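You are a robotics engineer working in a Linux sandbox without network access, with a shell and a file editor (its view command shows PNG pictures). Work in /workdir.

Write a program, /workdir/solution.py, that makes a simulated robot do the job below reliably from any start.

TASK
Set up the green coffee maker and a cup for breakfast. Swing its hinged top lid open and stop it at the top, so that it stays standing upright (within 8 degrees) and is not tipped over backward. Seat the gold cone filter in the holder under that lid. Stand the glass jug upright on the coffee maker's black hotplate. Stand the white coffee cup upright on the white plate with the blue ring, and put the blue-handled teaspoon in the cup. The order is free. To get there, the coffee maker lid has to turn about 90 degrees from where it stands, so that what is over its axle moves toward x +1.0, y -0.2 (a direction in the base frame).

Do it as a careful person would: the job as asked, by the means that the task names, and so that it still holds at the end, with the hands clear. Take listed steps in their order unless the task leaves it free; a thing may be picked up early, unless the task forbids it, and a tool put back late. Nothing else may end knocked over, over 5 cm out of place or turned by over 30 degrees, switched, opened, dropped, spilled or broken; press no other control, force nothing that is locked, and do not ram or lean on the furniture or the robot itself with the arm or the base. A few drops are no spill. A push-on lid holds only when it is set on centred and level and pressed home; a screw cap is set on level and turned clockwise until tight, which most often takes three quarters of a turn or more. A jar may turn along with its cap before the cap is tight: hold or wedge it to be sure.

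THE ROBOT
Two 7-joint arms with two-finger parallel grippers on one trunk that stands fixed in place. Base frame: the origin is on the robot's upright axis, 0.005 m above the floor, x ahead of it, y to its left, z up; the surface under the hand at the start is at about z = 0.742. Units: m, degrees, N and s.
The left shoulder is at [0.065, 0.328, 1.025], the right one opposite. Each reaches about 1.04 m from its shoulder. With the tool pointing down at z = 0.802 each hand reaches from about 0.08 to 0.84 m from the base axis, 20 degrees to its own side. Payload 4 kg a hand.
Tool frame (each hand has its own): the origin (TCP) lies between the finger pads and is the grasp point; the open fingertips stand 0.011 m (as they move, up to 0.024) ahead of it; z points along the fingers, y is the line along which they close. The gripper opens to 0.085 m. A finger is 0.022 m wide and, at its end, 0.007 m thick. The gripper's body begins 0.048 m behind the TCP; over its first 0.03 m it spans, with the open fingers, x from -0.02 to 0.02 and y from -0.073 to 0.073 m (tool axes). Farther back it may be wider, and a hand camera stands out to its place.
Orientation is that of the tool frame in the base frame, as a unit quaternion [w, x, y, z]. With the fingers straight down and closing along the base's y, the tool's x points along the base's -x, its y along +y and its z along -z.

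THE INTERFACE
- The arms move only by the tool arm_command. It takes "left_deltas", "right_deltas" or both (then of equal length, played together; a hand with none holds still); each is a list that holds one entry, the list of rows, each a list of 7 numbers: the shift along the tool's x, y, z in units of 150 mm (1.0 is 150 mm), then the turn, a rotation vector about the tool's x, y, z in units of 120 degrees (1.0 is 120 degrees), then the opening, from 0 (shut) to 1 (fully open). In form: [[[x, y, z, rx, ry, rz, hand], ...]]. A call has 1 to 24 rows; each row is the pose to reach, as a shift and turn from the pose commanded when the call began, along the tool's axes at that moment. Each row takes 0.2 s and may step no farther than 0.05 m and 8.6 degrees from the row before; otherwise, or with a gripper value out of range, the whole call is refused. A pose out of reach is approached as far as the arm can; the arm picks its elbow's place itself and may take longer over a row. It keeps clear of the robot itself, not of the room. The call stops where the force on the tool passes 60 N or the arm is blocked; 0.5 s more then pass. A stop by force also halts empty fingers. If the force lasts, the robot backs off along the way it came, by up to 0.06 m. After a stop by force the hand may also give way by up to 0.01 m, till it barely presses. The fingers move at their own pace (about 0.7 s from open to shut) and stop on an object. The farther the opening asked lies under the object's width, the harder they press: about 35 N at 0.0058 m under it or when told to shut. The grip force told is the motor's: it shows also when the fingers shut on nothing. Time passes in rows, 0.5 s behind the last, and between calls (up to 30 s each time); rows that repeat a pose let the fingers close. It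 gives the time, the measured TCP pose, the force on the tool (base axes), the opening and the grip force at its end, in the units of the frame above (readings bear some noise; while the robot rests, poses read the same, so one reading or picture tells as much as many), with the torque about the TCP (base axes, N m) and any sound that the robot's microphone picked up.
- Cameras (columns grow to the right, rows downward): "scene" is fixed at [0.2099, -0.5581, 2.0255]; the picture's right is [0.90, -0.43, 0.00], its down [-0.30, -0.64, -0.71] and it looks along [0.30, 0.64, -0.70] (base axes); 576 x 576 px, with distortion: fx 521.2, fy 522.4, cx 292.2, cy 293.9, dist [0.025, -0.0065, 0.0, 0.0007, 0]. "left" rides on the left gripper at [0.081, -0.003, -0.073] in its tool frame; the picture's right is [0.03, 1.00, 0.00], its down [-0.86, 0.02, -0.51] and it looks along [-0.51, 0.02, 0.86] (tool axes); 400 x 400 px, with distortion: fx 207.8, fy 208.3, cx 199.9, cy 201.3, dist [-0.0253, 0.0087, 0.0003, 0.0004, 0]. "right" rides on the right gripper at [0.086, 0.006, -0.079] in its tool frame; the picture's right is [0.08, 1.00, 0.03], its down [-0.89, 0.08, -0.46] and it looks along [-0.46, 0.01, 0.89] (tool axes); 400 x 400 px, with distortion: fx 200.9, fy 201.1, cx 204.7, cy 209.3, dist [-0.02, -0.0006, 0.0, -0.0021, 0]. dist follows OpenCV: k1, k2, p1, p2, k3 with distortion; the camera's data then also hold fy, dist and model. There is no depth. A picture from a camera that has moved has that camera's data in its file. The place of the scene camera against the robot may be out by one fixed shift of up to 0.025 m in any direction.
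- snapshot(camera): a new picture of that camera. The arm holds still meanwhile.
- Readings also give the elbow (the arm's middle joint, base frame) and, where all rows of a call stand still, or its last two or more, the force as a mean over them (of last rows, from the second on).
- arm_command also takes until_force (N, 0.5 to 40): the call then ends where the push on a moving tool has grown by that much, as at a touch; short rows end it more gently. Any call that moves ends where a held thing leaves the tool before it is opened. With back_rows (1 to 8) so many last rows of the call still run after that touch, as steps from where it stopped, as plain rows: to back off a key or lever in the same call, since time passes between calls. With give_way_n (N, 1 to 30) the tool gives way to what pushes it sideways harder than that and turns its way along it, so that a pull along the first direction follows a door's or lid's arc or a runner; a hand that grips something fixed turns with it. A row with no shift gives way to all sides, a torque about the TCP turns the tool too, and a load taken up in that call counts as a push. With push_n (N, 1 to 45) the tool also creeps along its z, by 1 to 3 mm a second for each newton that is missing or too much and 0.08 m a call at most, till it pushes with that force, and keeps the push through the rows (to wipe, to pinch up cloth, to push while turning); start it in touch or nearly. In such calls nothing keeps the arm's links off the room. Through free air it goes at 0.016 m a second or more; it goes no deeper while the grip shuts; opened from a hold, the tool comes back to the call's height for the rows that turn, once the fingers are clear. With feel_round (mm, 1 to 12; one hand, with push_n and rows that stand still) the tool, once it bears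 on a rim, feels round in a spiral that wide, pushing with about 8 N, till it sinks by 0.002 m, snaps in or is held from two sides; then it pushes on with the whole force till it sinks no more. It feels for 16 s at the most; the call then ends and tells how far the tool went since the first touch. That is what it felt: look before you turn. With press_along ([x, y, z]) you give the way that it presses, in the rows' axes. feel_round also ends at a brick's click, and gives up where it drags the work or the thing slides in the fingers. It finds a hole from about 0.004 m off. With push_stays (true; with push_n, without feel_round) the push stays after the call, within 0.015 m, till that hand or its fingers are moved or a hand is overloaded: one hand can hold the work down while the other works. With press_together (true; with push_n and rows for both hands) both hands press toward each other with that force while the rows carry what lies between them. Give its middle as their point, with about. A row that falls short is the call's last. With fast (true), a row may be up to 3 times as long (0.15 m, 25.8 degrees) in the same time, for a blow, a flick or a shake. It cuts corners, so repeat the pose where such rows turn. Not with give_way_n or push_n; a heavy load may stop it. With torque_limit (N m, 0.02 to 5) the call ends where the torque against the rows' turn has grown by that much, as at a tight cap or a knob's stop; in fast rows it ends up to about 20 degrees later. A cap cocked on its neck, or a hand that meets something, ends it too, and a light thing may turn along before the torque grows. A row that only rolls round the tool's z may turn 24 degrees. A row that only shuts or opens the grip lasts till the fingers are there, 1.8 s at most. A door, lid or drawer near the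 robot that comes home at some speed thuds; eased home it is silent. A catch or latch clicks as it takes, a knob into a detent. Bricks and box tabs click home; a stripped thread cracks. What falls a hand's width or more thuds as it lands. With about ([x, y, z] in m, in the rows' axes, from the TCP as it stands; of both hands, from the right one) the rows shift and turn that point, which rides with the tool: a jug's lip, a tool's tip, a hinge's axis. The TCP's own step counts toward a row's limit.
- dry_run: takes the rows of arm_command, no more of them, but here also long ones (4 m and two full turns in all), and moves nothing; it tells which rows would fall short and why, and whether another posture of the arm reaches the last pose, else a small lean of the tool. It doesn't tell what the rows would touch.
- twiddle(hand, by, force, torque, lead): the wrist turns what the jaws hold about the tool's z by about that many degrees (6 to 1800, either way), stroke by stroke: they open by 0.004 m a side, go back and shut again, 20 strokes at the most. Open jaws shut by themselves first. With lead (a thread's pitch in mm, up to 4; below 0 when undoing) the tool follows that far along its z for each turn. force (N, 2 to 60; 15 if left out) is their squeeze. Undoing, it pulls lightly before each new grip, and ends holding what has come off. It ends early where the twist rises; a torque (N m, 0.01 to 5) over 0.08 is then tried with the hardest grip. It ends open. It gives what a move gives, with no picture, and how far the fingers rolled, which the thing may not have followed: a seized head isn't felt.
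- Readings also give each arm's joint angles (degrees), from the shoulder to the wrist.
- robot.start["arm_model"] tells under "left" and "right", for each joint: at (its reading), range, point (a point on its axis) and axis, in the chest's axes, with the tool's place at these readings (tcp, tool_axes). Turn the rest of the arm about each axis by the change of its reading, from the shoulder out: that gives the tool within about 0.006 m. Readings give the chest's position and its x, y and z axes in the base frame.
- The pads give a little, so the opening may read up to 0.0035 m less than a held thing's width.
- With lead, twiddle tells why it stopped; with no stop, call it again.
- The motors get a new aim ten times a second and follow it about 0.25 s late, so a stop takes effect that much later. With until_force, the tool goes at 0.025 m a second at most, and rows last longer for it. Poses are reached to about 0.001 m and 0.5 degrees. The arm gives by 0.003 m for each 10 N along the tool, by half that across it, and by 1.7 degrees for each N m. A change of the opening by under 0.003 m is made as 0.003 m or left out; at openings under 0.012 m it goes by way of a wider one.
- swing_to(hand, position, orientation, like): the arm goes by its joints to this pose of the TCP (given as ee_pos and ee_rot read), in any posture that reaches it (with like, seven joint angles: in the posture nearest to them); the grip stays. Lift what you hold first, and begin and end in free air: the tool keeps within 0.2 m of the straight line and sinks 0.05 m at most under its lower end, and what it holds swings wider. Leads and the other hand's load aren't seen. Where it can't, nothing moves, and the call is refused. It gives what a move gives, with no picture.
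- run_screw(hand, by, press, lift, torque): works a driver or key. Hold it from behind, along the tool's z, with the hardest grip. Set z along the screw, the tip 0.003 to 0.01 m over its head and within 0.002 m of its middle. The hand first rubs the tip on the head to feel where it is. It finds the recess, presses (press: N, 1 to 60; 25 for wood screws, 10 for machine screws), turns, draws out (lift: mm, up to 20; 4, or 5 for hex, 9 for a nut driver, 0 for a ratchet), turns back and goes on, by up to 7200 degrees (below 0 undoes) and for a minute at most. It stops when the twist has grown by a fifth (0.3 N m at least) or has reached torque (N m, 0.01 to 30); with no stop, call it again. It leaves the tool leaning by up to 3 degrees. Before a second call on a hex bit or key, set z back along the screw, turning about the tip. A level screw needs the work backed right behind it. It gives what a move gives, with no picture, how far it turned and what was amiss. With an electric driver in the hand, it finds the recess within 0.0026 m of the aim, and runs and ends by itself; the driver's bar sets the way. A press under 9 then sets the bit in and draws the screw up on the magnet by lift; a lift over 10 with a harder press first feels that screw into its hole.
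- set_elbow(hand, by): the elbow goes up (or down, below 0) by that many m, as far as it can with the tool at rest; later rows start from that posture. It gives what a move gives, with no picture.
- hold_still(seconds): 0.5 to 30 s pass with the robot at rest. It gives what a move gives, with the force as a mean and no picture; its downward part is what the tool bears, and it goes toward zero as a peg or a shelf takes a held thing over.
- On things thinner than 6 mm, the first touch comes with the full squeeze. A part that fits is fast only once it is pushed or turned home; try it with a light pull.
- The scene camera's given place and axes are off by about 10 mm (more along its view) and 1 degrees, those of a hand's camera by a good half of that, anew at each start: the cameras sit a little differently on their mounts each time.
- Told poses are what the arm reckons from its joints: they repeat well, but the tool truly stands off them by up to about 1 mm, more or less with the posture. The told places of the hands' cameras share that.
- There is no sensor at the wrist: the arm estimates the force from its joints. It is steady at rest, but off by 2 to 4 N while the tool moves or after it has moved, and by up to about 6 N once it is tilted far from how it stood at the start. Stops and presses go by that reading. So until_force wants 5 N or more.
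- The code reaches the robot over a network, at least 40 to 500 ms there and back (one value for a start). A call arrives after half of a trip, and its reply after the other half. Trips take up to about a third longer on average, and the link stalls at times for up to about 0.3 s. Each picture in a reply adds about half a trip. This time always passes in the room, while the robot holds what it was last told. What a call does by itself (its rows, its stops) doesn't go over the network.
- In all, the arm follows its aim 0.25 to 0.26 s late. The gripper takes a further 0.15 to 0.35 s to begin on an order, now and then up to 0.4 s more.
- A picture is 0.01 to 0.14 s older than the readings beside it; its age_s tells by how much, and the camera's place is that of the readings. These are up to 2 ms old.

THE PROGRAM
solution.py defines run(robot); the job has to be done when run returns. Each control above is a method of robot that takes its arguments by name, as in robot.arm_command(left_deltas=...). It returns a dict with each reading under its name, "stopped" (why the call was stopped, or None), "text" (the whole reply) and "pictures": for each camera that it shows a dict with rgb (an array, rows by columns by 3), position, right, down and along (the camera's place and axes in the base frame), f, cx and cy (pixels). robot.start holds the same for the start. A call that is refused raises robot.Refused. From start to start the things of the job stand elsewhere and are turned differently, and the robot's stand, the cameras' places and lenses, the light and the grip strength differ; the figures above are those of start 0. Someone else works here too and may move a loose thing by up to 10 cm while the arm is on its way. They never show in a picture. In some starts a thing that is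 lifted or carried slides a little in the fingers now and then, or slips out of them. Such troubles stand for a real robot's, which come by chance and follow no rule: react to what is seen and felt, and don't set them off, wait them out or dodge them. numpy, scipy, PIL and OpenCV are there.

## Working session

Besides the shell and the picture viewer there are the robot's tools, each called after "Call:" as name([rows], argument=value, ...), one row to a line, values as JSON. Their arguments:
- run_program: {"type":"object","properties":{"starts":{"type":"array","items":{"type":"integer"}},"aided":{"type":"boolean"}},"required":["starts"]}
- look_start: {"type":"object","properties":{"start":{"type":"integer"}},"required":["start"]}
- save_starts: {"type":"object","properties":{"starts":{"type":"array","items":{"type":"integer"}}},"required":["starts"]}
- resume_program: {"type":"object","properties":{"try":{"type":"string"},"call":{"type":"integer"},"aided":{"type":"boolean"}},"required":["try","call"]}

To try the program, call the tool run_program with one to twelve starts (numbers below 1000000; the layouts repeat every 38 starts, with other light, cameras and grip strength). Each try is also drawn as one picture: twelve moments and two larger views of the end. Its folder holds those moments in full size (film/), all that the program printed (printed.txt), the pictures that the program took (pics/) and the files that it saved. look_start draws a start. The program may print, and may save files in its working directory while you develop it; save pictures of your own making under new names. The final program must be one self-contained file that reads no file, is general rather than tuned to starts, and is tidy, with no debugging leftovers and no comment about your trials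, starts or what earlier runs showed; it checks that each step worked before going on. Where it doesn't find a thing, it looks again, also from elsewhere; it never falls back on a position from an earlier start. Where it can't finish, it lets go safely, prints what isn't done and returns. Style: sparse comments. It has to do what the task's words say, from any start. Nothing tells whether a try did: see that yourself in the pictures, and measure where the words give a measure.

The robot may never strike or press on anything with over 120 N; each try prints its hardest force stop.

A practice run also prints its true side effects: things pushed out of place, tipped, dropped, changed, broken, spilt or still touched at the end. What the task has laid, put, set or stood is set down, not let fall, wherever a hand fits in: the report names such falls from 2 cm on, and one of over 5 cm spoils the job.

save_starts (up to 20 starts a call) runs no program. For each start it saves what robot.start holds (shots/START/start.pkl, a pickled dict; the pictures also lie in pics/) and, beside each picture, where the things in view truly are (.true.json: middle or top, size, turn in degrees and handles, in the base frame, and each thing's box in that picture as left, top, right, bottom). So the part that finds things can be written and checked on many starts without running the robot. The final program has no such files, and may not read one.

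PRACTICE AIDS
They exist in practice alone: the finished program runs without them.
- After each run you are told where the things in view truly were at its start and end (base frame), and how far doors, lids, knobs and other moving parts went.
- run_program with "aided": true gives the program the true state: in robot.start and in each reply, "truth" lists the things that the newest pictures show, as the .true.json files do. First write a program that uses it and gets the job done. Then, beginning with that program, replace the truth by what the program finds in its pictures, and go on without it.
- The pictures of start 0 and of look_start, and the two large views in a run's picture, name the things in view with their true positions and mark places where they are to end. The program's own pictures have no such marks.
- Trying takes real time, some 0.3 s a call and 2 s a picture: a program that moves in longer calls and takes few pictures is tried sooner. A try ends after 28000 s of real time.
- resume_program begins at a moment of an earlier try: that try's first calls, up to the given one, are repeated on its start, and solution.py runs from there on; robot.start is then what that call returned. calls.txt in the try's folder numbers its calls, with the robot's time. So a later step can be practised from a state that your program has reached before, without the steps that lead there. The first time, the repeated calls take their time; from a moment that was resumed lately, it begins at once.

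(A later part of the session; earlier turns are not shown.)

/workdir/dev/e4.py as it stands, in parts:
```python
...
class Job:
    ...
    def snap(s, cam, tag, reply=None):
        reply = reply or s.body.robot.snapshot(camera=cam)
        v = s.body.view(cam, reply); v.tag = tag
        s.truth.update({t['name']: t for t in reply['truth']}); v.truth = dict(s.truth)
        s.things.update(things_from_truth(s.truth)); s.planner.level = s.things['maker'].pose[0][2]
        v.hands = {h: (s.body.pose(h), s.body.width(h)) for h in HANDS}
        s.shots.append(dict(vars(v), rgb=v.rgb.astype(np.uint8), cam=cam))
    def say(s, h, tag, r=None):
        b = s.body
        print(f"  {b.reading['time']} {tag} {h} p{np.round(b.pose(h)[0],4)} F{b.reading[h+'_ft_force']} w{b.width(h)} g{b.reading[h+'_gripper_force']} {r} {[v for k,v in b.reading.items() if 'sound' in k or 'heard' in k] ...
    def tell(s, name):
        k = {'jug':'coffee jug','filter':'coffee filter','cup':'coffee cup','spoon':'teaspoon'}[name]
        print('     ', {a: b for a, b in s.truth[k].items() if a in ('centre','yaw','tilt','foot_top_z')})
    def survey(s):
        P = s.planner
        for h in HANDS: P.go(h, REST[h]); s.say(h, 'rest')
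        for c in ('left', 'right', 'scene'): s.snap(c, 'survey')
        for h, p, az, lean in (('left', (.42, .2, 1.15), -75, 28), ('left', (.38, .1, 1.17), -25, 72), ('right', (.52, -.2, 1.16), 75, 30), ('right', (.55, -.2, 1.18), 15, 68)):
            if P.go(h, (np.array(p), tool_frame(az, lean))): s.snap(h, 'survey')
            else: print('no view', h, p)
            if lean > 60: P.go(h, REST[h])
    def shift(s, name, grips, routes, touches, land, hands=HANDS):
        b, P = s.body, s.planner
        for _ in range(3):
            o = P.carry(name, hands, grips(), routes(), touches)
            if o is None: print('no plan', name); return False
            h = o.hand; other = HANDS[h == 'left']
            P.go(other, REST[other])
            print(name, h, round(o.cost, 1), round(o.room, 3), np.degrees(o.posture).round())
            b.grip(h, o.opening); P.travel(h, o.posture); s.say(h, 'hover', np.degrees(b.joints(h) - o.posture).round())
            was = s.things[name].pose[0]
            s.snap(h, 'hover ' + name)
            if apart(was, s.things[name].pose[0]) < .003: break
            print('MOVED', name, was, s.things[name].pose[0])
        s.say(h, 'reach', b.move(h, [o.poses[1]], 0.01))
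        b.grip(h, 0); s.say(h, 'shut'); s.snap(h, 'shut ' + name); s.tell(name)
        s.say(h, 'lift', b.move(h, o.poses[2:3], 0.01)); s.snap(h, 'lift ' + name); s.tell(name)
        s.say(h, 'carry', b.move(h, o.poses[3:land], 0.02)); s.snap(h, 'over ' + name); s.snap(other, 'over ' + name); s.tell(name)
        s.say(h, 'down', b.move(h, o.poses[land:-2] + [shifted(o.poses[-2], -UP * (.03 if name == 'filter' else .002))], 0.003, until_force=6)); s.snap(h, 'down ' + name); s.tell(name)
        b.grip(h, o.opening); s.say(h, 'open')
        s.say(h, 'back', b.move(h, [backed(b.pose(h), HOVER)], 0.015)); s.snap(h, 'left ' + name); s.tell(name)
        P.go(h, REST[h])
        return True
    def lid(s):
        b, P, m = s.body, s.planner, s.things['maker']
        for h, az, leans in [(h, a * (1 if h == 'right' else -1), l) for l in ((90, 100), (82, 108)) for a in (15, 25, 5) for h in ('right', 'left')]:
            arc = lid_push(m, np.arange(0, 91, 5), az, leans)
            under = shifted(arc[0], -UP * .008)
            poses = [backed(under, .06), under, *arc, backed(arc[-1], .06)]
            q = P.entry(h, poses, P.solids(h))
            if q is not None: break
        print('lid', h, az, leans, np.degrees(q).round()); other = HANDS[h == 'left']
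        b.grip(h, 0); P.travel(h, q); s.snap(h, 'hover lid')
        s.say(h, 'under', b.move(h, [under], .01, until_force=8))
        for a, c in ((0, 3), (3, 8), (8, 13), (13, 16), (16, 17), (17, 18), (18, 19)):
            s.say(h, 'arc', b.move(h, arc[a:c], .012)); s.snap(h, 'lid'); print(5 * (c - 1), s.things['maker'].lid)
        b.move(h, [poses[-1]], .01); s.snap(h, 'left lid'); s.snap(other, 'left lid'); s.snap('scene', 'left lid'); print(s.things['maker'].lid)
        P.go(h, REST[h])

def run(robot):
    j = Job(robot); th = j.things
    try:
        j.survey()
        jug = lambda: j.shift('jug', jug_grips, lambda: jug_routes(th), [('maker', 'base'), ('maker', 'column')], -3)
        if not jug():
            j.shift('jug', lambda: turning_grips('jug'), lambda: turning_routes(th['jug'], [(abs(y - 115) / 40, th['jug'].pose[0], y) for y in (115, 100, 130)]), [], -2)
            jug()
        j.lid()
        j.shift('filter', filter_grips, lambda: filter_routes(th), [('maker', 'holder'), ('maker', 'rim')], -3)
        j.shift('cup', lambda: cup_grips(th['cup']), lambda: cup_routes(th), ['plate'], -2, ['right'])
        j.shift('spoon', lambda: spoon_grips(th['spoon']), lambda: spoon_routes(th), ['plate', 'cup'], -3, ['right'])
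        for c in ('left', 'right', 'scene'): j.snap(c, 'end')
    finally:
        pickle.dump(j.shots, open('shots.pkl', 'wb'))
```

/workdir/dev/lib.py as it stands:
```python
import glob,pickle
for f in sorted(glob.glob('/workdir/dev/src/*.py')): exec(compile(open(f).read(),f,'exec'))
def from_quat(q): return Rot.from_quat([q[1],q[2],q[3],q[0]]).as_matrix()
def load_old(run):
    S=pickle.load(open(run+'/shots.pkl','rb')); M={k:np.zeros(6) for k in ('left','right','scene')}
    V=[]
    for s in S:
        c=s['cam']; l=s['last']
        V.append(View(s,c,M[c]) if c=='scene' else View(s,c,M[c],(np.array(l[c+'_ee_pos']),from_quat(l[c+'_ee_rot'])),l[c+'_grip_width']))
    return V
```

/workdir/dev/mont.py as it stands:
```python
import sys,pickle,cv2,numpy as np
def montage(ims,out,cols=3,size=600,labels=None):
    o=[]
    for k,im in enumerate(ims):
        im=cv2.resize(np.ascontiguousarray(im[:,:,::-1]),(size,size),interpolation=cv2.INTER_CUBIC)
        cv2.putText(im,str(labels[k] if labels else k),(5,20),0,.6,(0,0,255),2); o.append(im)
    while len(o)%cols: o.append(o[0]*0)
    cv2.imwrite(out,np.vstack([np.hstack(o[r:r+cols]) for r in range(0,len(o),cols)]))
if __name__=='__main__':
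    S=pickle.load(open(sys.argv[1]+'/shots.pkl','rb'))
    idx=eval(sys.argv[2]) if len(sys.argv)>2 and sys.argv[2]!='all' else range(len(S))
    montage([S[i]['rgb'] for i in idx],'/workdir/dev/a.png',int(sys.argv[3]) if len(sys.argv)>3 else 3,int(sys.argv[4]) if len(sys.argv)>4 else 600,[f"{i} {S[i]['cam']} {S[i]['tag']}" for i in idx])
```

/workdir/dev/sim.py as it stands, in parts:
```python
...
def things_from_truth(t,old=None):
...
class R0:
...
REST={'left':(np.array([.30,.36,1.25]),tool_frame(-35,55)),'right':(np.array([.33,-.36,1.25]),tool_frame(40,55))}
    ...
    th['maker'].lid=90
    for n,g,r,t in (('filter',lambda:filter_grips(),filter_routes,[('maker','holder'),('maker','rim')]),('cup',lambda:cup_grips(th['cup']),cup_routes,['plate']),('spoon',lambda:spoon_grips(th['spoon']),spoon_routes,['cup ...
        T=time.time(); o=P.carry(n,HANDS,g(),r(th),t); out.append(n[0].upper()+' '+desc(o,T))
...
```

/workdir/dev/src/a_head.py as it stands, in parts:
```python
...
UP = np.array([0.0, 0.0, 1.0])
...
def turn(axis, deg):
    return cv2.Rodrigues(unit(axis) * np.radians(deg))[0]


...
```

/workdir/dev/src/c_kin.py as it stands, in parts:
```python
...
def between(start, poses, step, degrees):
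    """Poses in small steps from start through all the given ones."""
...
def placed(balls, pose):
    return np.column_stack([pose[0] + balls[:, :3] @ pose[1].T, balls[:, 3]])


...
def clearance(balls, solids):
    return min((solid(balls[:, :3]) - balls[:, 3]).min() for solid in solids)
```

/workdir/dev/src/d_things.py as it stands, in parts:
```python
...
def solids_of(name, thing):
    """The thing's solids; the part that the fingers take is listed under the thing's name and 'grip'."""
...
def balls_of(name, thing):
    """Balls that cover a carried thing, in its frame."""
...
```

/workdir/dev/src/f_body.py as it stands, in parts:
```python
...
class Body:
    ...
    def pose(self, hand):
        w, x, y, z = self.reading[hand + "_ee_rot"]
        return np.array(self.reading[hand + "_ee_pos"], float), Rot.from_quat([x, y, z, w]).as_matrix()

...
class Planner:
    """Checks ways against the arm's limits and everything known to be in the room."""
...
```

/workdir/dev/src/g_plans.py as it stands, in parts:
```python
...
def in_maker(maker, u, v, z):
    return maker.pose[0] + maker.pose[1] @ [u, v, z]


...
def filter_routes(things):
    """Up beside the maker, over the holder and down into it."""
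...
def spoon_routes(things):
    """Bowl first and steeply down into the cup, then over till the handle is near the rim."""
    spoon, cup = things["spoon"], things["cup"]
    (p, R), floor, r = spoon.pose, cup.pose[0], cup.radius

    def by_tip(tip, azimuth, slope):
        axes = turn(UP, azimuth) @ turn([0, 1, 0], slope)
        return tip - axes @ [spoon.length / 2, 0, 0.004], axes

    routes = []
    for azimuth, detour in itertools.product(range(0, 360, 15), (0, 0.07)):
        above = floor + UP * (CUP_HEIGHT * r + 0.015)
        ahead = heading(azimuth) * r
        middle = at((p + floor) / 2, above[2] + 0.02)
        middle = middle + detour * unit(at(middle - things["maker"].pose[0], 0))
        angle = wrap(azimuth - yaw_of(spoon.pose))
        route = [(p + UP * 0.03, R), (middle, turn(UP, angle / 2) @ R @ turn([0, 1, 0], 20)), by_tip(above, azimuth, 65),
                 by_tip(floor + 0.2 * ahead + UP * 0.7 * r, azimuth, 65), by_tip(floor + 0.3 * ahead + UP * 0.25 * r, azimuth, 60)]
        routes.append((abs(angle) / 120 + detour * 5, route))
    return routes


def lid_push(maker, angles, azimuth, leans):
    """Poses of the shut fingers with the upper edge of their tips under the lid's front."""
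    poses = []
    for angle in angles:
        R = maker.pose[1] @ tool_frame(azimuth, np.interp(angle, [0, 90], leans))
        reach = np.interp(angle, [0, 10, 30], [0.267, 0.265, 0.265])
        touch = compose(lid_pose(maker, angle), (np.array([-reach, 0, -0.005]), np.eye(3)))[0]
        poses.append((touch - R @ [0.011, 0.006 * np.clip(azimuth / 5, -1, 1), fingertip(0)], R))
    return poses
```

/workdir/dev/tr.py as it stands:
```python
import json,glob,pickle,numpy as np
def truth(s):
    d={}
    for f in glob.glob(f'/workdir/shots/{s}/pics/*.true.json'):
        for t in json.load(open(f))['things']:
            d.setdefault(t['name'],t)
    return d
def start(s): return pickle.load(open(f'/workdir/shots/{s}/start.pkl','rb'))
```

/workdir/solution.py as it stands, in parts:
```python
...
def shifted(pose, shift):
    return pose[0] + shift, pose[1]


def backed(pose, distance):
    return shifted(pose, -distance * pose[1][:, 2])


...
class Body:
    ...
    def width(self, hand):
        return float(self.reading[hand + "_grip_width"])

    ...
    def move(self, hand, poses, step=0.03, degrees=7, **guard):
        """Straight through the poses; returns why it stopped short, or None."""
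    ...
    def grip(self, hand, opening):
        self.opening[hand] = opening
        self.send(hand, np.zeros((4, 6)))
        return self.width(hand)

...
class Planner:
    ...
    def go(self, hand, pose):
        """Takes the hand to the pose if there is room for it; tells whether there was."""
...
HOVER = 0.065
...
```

```bash
cd /workdir; head -42 runs/006_start0/printed.txt | cut -c1-150; python3 dev/mont.py runs/006_start0 "[10,12,13,16,17,20,24,25,26,27,28,31,35,38,39,41]" 4 440
```

```text
  6.2 rest left p[0.2998 0.3603 1.2493] F[2.0, 1.5, 0.8] w0.0852 g0.0 None []
  12.3 rest right p[ 0.3299 -0.3603  1.2501] F[-1.1, 0.8, 1.0] w0.0852 g0.1 None []
no view left (0.38, 0.1, 1.17)
no plan jug
jug left 0.2 0.016 [  7. -10.   7. 108.  -8.  70.  37.]
  42.7 hover left p[0.3629 0.2911 1.0957] F[-0.1, 1.0, 0.5] w0.0503 g0.0 [ 0. -0.  0.  0.  0.  0. -0.] []
  45.4 reach left p[0.3766 0.2811 1.0335] F[0.1, 0.7, 0.2] w0.0503 g0.1 None []
  47.6 shut left p[0.3767 0.2818 1.0333] F[0.8, 0.6, -0.3] w0.0216 g34.9 None []
      {'centre': [0.42, 0.251, 0.965], 'yaw': 145.0, 'tilt': 0, 'foot_top_z': [0.895, 1.035]}
  49.4 lift left p[0.3758 0.2808 1.0456] F[0.7, 0.5, -2.3] w0.0216 g34.3 None []
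      {'centre': [0.419, 0.25, 0.977], 'yaw': 145.0, 'tilt': 0, 'foot_top_z': [0.907, 1.047]}
  51.9 carry left p[0.4076 0.3079 1.0444] F[-0.6, 1.4, -2.4] w0.0216 g35.1 None []
      {'centre': [0.431, 0.259, 0.977], 'yaw': 115.0, 'tilt': 1, 'foot_top_z': [0.906, 1.048]}
  54.7 down left p[0.4079 0.3068 1.0329] F[0.1, 0.9, 2.1] w0.0216 g34.8 None []
      {'centre': [0.431, 0.258, 0.965], 'yaw': 115.0, 'tilt': 0, 'foot_top_z': [0.895, 1.035]}
  57.8 open left p[0.4074 0.3071 1.0334] F[0.8, 1.5, 0.6] w0.0503 g0.1 None []
  59.8 back left p[0.4009 0.3221 1.0952] F[-0.2, 2.5, -0.3] w0.0503 g0.1 None []
      {'centre': [0.43, 0.259, 0.965], 'yaw': 115.0, 'tilt': 0, 'foot_top_z': [0.895, 1.035]}
jug left 0.4 0.017 [-70.  24. -18. 119. -50.  84. 144.]
  69.9 hover left p[0.3797 0.3678 1.0486] F[0.4, 0.1, 0.2] w0.0503 g0.0 [ 0. -0.  0. -0.  0.  0. -0.] []
  72.7 reach left p[0.404  0.3124 1.0242] F[1.2, 1.5, 0.5] w0.0503 g0.0 None []
  74.9 shut left p[0.4045 0.3127 1.0243] F[1.4, 2.0, 0.6] w0.0219 g34.7 None []
      {'centre': [0.43, 0.259, 0.965], 'yaw': 115.0, 'tilt': 0, 'foot_top_z': [0.895, 1.035]}
  77.3 lift left p[0.404  0.313  1.0651] F[1.1, 0.0, -3.3] w0.0219 g34.5 None []
      {'centre': [0.43, 0.259, 1.005], 'yaw': 115.0, 'tilt': 1, 'foot_top_z': [0.934, 1.076]}
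  79.6 carry left p[0.4483 0.2299 1.0644] F[2.2, 0.7, -2.7] w0.0219 g34.6 None []
      {'centre': [0.484, 0.182, 1.005], 'yaw': 126.0, 'tilt': 0, 'foot_top_z': [0.935, 1.076]}
  94.0 down left p[0.5669 0.1487 1.0544] F[1.5, 1.1, 0.1] w0.0219 g34.8 stopped in row 5 (left hand): the force on the tool changed by as much as was 
      {'centre': [0.602, 0.1, 0.995], 'yaw': 126.0, 'tilt': 1, 'foot_top_z': [0.925, 1.066]}
  96.5 open left p[0.5668 0.1484 1.0544] F[1.2, 1.6, -0.8] w0.0503 g0.0 None []
  98.4 back left p[0.5312 0.1983 1.0789] F[1.9, 0.1, -1.2] w0.0503 g0.2 None []
      {'centre': [0.602, 0.1, 0.995], 'yaw': 127.0, 'tilt': 0, 'foot_top_z': [0.925, 1.065]}
lid right 15 (90, 100) [  43.   36.  -52.  109.  -65. -103.   52.]
  121.0 under right p[0.5085 0.0967 1.1828] F[0.5, 0.6, 4.3] w0.0 g28.1 None []
  122.8 arc right p[0.5123 0.0971 1.237 ] F[0.7, 0.8, 1.2] w0.0 g28.0 None []
10 9.8
  126.3 arc right p[0.5543 0.089  1.3428] F[-0.8, 2.3, 3.9] w0.0 g28.2 None []
35 34.9
  130.4 arc right p[0.6373 0.0775 1.42  ] F[1.1, 0.8, 3.1] w0.0 g27.8 None []
60 60.0
  132.9 arc right p[0.701  0.0664 1.4466] F[1.6, 0.6, 3.3] w0.0 g28.2 None []
75 75.1
```

View /workdir/dev/a.png

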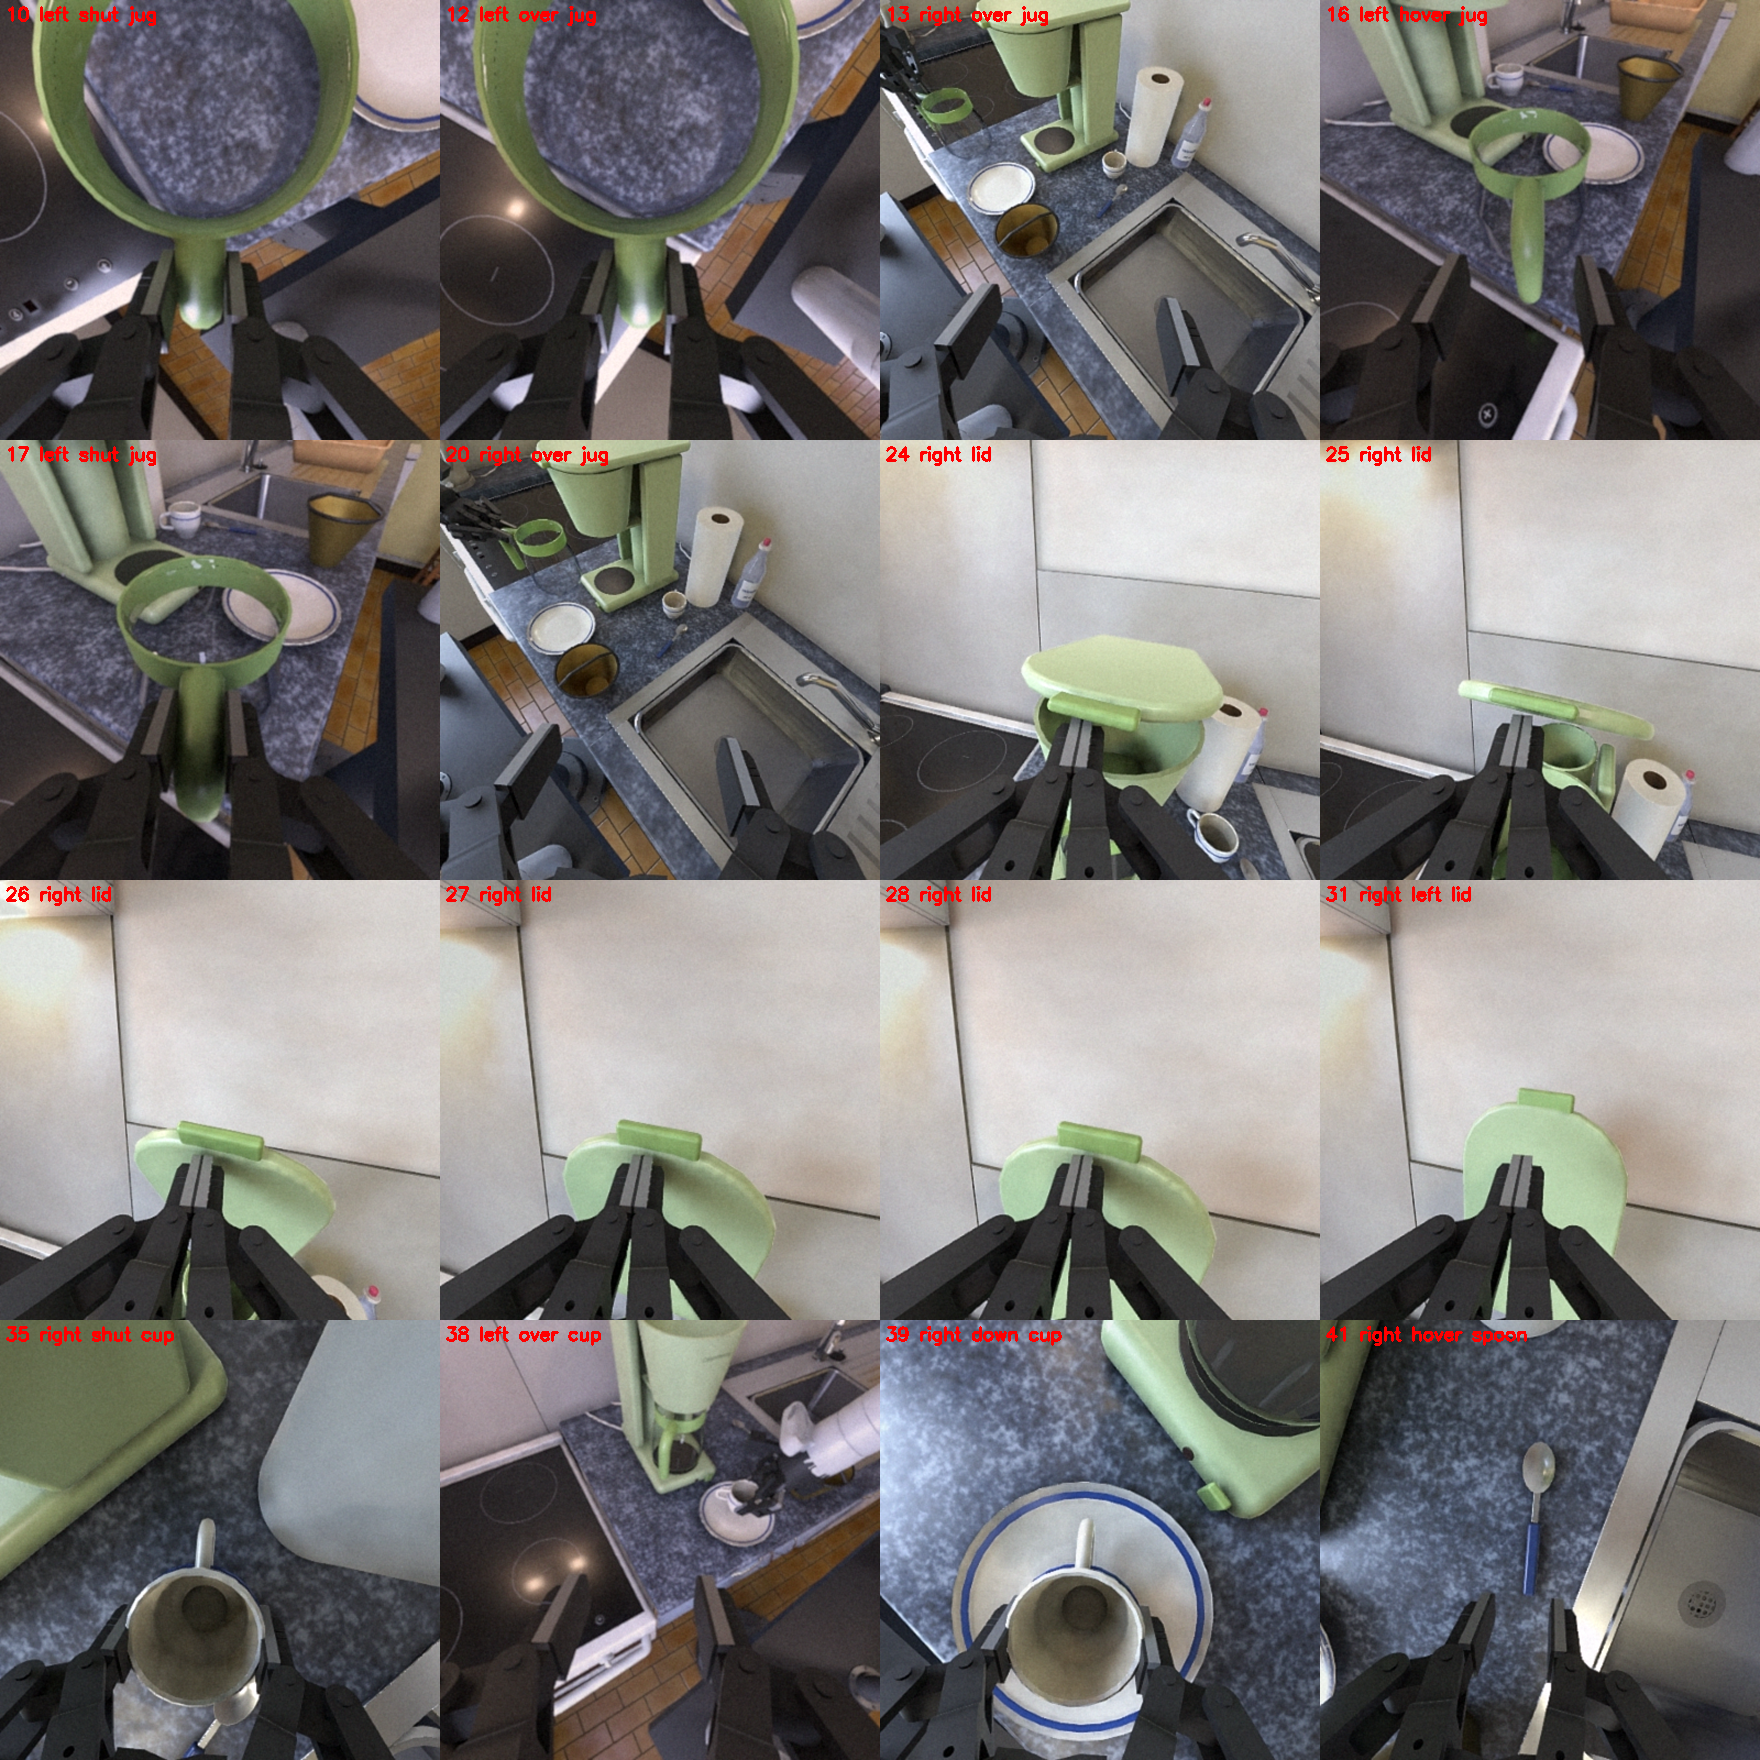

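```bash
cd /workdir; sed -n 43,52p runs/006_start0/printed.txt | cut -c1-150; python3 dev/mont.py runs/006_start0 "[44,46,47,49]" 4 440; cd dev; python3 - <<'E'
from sim import *
i=2
b=Body(R0(i)); th=things_from_truth(truth(i)); P=Planner(b,th); P.level=th['maker'].pose[0][2]; th['maker'].lid=90
th['jug'].pose=(in_maker(th['maker'],0,0,.03),turn(UP,130))
r=filter_routes(th)[0][1]; load=balls_of('filter',th['filter'])
B=np.vstack([placed(load,p) for p in between(th['filter'].pose,r,.02,12)])
for n,t in th.items():
    for k,s in solids_of(n,t).items():
        c=clearance(B,[s])
        if c<.02: print(n,k,round(c,3))
E
```

```text
  134.6 arc right p[0.7227 0.063  1.4524] F[0.2, 1.1, 3.9] w0.0 g28.2 None []
80 79.9
  136.3 arc right p[0.7456 0.0596 1.4561] F[0.4, 2.0, 3.8] w0.0 g27.3 None []
85 85.3
  138.1 arc right p[0.769  0.0544 1.4562] F[0.9, 2.4, 4.2] w0.0 g28.2 None []
90 91.0
91.0
no plan filter
cup right 0.0 0.02 [ 9. 30. -9. 82. -7. 45. 26.]
  161.2 hover right p[ 0.6436 -0.1258  0.9953] F[0.4, 0.9, 0.2] w0.0852 g0.0 [-0.  0. -0.  0.  0. -0. -0.] []
maker column 0.003
maker holder -0.045
maker rim -0.003
filter body -0.039
filter grip -0.02
```

View /workdir/dev/a.png

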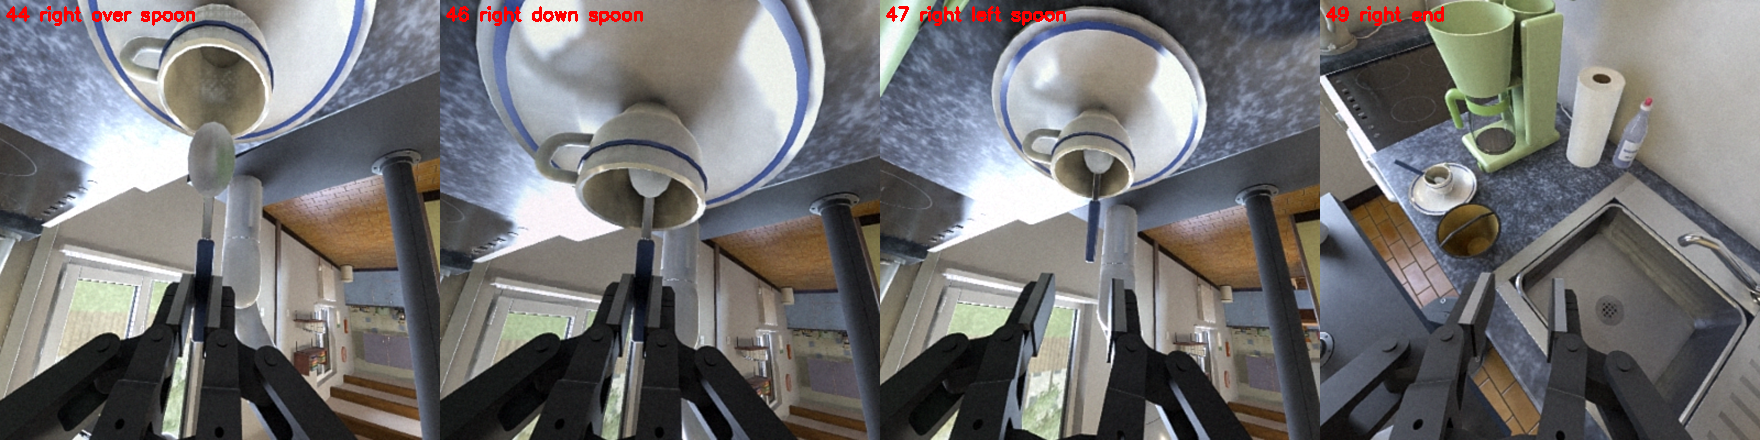

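```bash
cd /workdir/dev; python3 - <<'E'
s=open('sim.py').read()
s=s.replace("[('maker','holder'),('maker','rim')]","[('maker','holder'),('maker','rim'),('maker','column')]")
open('sim.py','w').write(s)
s=open('src/g_plans.py').read()
s=s.replace("by_tip(floor + 0.3 * ahead + UP * 0.25 * r, azimuth, 60)","by_tip(floor + 0.3 * ahead + UP * 0.21 * r, azimuth, 55)")
s=s.replace("[0.267, 0.265, 0.265]","[0.267, 0.255, 0.245]").replace("[-reach, 0, -0.005]","[-reach, 0, -0.007]")
open('src/g_plans.py','w').write(s)
s=open('e4.py').read()
s=s.replace("[('maker', 'holder'), ('maker', 'rim')]","[('maker', 'holder'), ('maker', 'rim'), ('maker', 'column')]")
s=s.replace("(.38, .1, 1.17), -25, 72","(.43, .28, 1.17), -55, 70")
a=s.index("        s.say(h, 'lift'"); c=s.index("        b.grip(h, o.opening); s.say(h, 'open')")
s=s[:a]+'''        w0 = b.width(h)
        for tag, poses, kw in (('lift', o.poses[2:3], dict(step=.01)), ('over', o.poses[3:land], dict(step=.02)), ('near', o.poses[land:-2], dict(step=.005, until_force=8)), ('down', [shifted(o.poses[-2], -UP * (.03 if name == 'filter' else 0 if name == 'spoon' else .002))], dict(step=.003, until_force=6))):
            if not poses: continue
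            s.say(h, tag, b.move(h, poses, **kw))
            lost = b.width(h) < w0 * .5 or w0 < .003
            if tag in ('lift', 'over', 'down') or lost: s.snap(h, tag + ' ' + name); s.tell(name)
            if tag == 'over' or lost: s.snap(other, tag + ' ' + name)
            if lost:
                print('LOST', b.reading['text'][:0]); s.snap('scene', 'lost'); s.tell(name)
                b.grip(h, o.opening); b.move(h, [backed(b.pose(h), HOVER)], 0.015); P.go(h, REST[h]); s.snap(h, 'lost'); s.tell(name)
                s.again = getattr(s, 'again', 0) + 1
                return s.shift(name, grips, routes, touches, land, hands) if s.things[name].tilt < 10 and s.again < 4 else True
'''+s[c:]
s=s.replace("s.say(h, 'shut'); s.snap(h, 'shut ' + name); s.tell(name)","s.say(h, 'shut')")
s=s.replace("((0, 3), (3, 8), (8, 13), (13, 16), (16, 17), (17, 18), (18, 19))","((0, 3), (3, 16), (16, 19))")
open('e4.py','w').write(s)
E
(cat src/*.py; sed -n '/^def things_from_truth/,/^    return o/p' sim.py; cat e4.py) > ../solution.py; python3 sim.py "range(0,38)" | sed 's/| C .*//; s/ .*| F/ F/' | paste - - -
```

```text
0 F NONE 0.6s 	1 F NONE 0.6s 	2 F NONE 0.5s 
3 F NONE 0.5s 	4 F NONE 0.5s 	5 F NONE 0.6s 
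6 F NONE 0.5s 	7 F NONE 0.6s 	8 F NONE 0.5s 
9 F NONE 0.5s 	10 F NONE 0.5s 	11 F NONE 0.5s 
12 F NONE 0.5s 	13 F NONE 0.5s 	14 F NONE 0.5s 
15 F NONE 0.5s 	16 F NONE 0.5s 	17 F NONE 0.5s 
18 F NONE 0.5s 	19 F NONE 0.5s 	20 F NONE 0.5s 
21 F NONE 0.5s 	22 F NONE 0.5s 	23 F NONE 0.5s 
24 F NONE 0.5s 	25 F NONE 0.5s 	26 F NONE 0.5s 
27 F NONE 0.5s 	28 F NONE 0.5s 	29 F NONE 0.5s 
30 F NONE 0.5s 	31 F NONE 0.5s 	32 F NONE 0.5s 
33 F NONE 0.5s 	34 F NONE 0.5s 	35 F NONE 0.5s 
36 F NONE 0.5s 	37 F NONE 0.4s 	
```

```bash
cd /workdir/dev; ls -la . src; cat src/a_head.py src/b_cam.py
```

```text
.:
total 54164
drwxr-xr-x 3 agent agent     4096 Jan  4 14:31 .
drwxr-xr-x 7 agent agent     4096 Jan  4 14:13 ..
-rw-r--r-- 1 agent agent 37603814 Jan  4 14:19 V4.pkl
-rw-r--r-- 1 agent agent  1368939 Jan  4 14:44 a.png
-rw-r--r-- 1 agent agent  3907379 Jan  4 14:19 b.png
-rw-r--r-- 1 agent agent     3190 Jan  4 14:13 base0.py
-rw-r--r-- 1 agent agent     1054 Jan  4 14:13 e1.py
-rw-r--r-- 1 agent agent     1783 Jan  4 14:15 e2.py
-rw-r--r-- 1 agent agent      939 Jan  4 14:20 e3.py
-rw-r--r-- 1 agent agent     5949 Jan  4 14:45 e4.py
-rw-r--r-- 1 agent agent      848 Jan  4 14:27 fitik.py
-rw-r--r-- 1 agent agent      513 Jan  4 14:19 lib.py
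-rw-r--r-- 1 agent agent  4165868 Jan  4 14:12 m0.png
-rw-r--r-- 1 agent agent  4169095 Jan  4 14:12 m12.png
-rw-r--r-- 1 agent agent  4174184 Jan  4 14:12 m24.png
-rw-r--r-- 1 agent agent      812 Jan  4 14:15 mont.py
-rw-r--r-- 1 agent agent     2692 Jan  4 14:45 sim.py
drwxr-xr-x 2 agent agent     4096 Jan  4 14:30 src
-rw-r--r-- 1 agent agent      298 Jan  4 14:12 tr.py
-rw-r--r-- 1 agent agent     1350 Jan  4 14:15 vis.py

src:
total 52
drwxr-xr-x 2 agent agent 4096 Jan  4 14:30 .
drwxr-xr-x 3 agent agent 4096 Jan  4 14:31 ..
-rw-r--r-- 1 agent agent 1319 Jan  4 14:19 a_head.py
-rw-r--r-- 1 agent agent 6555 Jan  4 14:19 b_cam.py
-rw-r--r-- 1 agent agent 6178 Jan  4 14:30 c_kin.py
-rw-r--r-- 1 agent agent 3528 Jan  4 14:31 d_things.py
-rw-r--r-- 1 agent agent 9704 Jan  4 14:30 f_body.py
-rw-r--r-- 1 agent agent 6134 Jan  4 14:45 g_plans.py
"""Sets up the coffee maker (lid, filter, jug) and a cup with a spoon on the plate."""
import itertools
from types import SimpleNamespace as Thing

import cv2
import numpy as np
from scipy.optimize import least_squares
from scipy.spatial.transform import Rotation as Rot

UP = np.array([0.0, 0.0, 1.0])
HANDS = ("left", "right")
FULL_OPEN = 0.085


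class Failed(Exception):
    pass


def unit(v):
    return np.asarray(v, float) / np.linalg.norm(v)


def heading(deg):
    a = np.radians(deg)
    return np.stack([np.cos(a), np.sin(a), np.zeros_like(a)], -1)


def bearing(v):
    return float(np.degrees(np.arctan2(v[1], v[0])))


def wrap(deg, period=360.0):
    return (deg + period / 2) % period - period / 2


def at(xy, z):
    return np.array([xy[0], xy[1], z])


def apart(a, b):
    return float(np.hypot(a[0] - b[0], a[1] - b[1]))


def turn(axis, deg):
    return cv2.Rodrigues(unit(axis) * np.radians(deg))[0]


def rotvec(R):
    return Rot.from_matrix(R).as_rotvec()


def tool_frame(azimuth, lean, roll=0.0):
    """Fingers lean from straight down toward the azimuth; without roll the camera is on top."""
    h = heading(azimuth)
    s, c = np.sin(np.radians(lean)), np.cos(np.radians(lean))
    z, x = h * s - UP * c, h * c + UP * s
    return np.column_stack([x, np.cross(z, x), z]) @ turn(UP, roll)


# ---------------------------------------------------------------- cameras

class View:
    """A picture with its camera; mount is that camera's shared correction (turn, shift)."""

    def __init__(self, picture, name, mount, tool=None, width=FULL_OPEN):
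        self.name, self.mount, self.tool = name, mount, tool
        self.rgb = np.asarray(picture["rgb"], np.float32)
        self.told_axes = np.array([picture[k] for k in ("right", "down", "along")], float)
        self.told_place = np.array(picture["position"], float)
        self.focal = np.array([picture["f"], picture.get("fy", picture["f"])])
        self.middle = np.array([picture["cx"], picture["cy"]])
        self.dist = np.array(picture.get("dist", np.zeros(5)), float)
        self.clear = np.ones(self.rgb.shape[:2], np.uint8)
        if tool is not None:
            self.hide_fingers(width)

    def hide_fingers(self, width):
        p, R = self.tool
        tip, gap = fingertip(width), width / 2
        for side in (-1, 1):
            pad = itertools.product((-0.017, 0.017), (gap - 0.007, gap + 0.02), (tip + 0.004, tip - 0.045))
            link = itertools.product((-0.024, 0.024), (gap - 0.012, gap + 0.045), (tip - 0.036, -0.06))
            for corners in (pad, link):
                pixels = self.project(p + (np.array(list(corners)) * [1, side, 1]) @ R.T)
                cv2.fillConvexPoly(self.clear, cv2.convexHull(pixels.astype(np.int32)), 0)

    def frame(self):
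        return cv2.Rodrigues(self.mount[:3])[0] @ self.told_axes, self.told_place + self.mount[3:] @ self.told_axes

    @property
    def place(self):
        return self.frame()[1]

    def distort(self, x, y):
        k1, k2, p1, p2, k3 = self.dist
        r = np.minimum(x * x + y * y, 3.0)
        gain = 1 + r * (k1 + r * (k2 + r * k3))
        return np.stack([x * gain + 2 * p1 * x * y + p2 * (r + 2 * x * x),
                         y * gain + p1 * (r + 2 * y * y) + 2 * p2 * x * y], -1)

    def project(self, points):
        axes, place = self.frame()
        q = (points - place) @ axes.T
        depth = np.maximum(q[..., 2], 1e-4)
        x, y = np.clip(q[..., 0] / depth, -9, 9), np.clip(q[..., 1] / depth, -9, 9)
        return self.distort(x, y) * self.focal + self.middle

    def rays(self, pixels):
        seen = (pixels - self.middle) / self.focal
        true = seen.copy()
        for _ in range(4):
            true += seen - self.distort(true[..., 0], true[..., 1])
        return np.concatenate([true, np.ones_like(true[..., :1])], -1) @ self.frame()[0]

    def on_level(self, pixels, z):
        rays, place = self.rays(pixels), self.place
        return place + rays * (z - place[2]) / rays[..., 2:]

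    def sample(self, points, image=None):
        """Colours at a 2-D array of points, and whether each is in view."""
        pixels = self.project(points).astype(np.float32)
        image = self.rgb if image is None else image
        colours = cv2.remap(image, pixels, None, cv2.INTER_LINEAR, borderMode=cv2.BORDER_REPLICATE)
        return colours, cv2.remap(self.clear, pixels, None, cv2.INTER_NEAREST) > 0


def fingertip(width):
    """How far the fingertips stand ahead of the TCP."""
    return float(np.interp(width, [0, 0.02, 0.04, 0.06, 0.075, 0.085], [0.024, 0.0235, 0.0215, 0.018, 0.0143, 0.011]))


def level_grid(x_range, y_range, z, step):
    x, y = np.meshgrid(np.arange(*x_range, step), np.arange(*y_range, step))
    return np.stack([x, y, np.full_like(x, z)], -1)


def blur(image, sigma):
    return cv2.GaussianBlur(image, (0, 0), sigma)


def texture_matches(views, z, reach):
    """Pairs of pixels that show the same bit of the speckled worktop."""
    step, half = 0.002, 12
    grid = level_grid((0.2, 0.95), (-0.42, 0.5), z, step)
    maps = []
    for view in views:
        rgb, clear = view.sample(grid)
        grey = np.log(rgb.mean(-1) + 10)
        band = blur(grey, 0.8) - blur(grey, 3.5)
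        rough = blur(np.abs(band), 2.5)
        speckled = (clear & (rough > 0.02) & (rough < 0.2)).astype(np.float32)
        maps.append((band / (rough + 0.03) * clear, cv2.blur(speckled, (2 * half, 2 * half)) > 0.9))
    edge = half + reach
    spots = list(itertools.product(range(edge, grid.shape[0] - edge, 14), range(edge, grid.shape[1] - edge, 14)))
    matches = []
    for i, j in itertools.combinations(range(len(views)), 2):
        (a, good_a), (b, good_b) = maps[i], maps[j]
        here, shifts = [], []
        for r, c in spots:
            if not (good_a[r, c] and good_b[r, c]):
                continue
            fit = cv2.matchTemplate(b[r - edge:r + edge + 1, c - edge:c + edge + 1],
                                    a[r - half:r + half + 1, c - half:c + half + 1], cv2.TM_CCOEFF_NORMED)
            _, best, _, (x, y) = cv2.minMaxLoc(fit)
            if best < 0.6 or min(x, y) == 0 or max(x, y) == 2 * reach:
                continue
            shift = [x - reach + peak_offset(*fit[y, x - 1:x + 2]), y - reach + peak_offset(*fit[y - 1:y + 2, x]), 0]
            fit[max(y - 3, 0):y + 4, max(x - 3, 0):x + 4] = 0
            if fit.max() < best - 0.25:
                here.append(grid[r, c])
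                shifts.append(shift)
        if len(here) >= 4:
            here = np.array(here)
            matches.append((views[i], views[j], views[i].project(here), views[j].project(here + np.array(shifts) * step)))
    return matches


def peak_offset(before, peak, after):
    return 0.5 * (after - before) / np.maximum(2 * peak - before - after, 1e-9)


def calibrate(views, z):
    """Corrects the cameras' mounts so that all views agree on the worktop; returns its height."""
    mounts = list({view.name: view.mount for view in views}.values())
    spread = np.tile([0.012] * 3 + [0.006] * 3, len(mounts))
    for reach in (24, 6):
        matches = texture_matches(views, z, reach)
        if sum(len(m[2]) for m in matches) < 60:
            raise Failed("the worktop is not made out")

        def misfit(x):
            for k, mount in enumerate(mounts):
                mount[:] = x[6 * k:6 * k + 6]
            gaps = [(a.on_level(pa, x[-1]) - b.on_level(pb, x[-1]))[:, :2].ravel() for a, b, pa, pb in matches]
            gaps = np.concatenate(gaps) / 0.0007
            return np.concatenate([np.sign(gaps) * np.sqrt(np.log1p(gaps ** 2)), x[:-1] / spread])

        x = least_squares(misfit, np.append(np.concatenate(mounts), z), x_scale=0.01, max_nfev=40).x
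        r = misfit(x)
        print('cal', len(r), np.median(np.abs(r)), np.round(x * 1000, 1))  # DEV
        z = x[-1]
    return z
```

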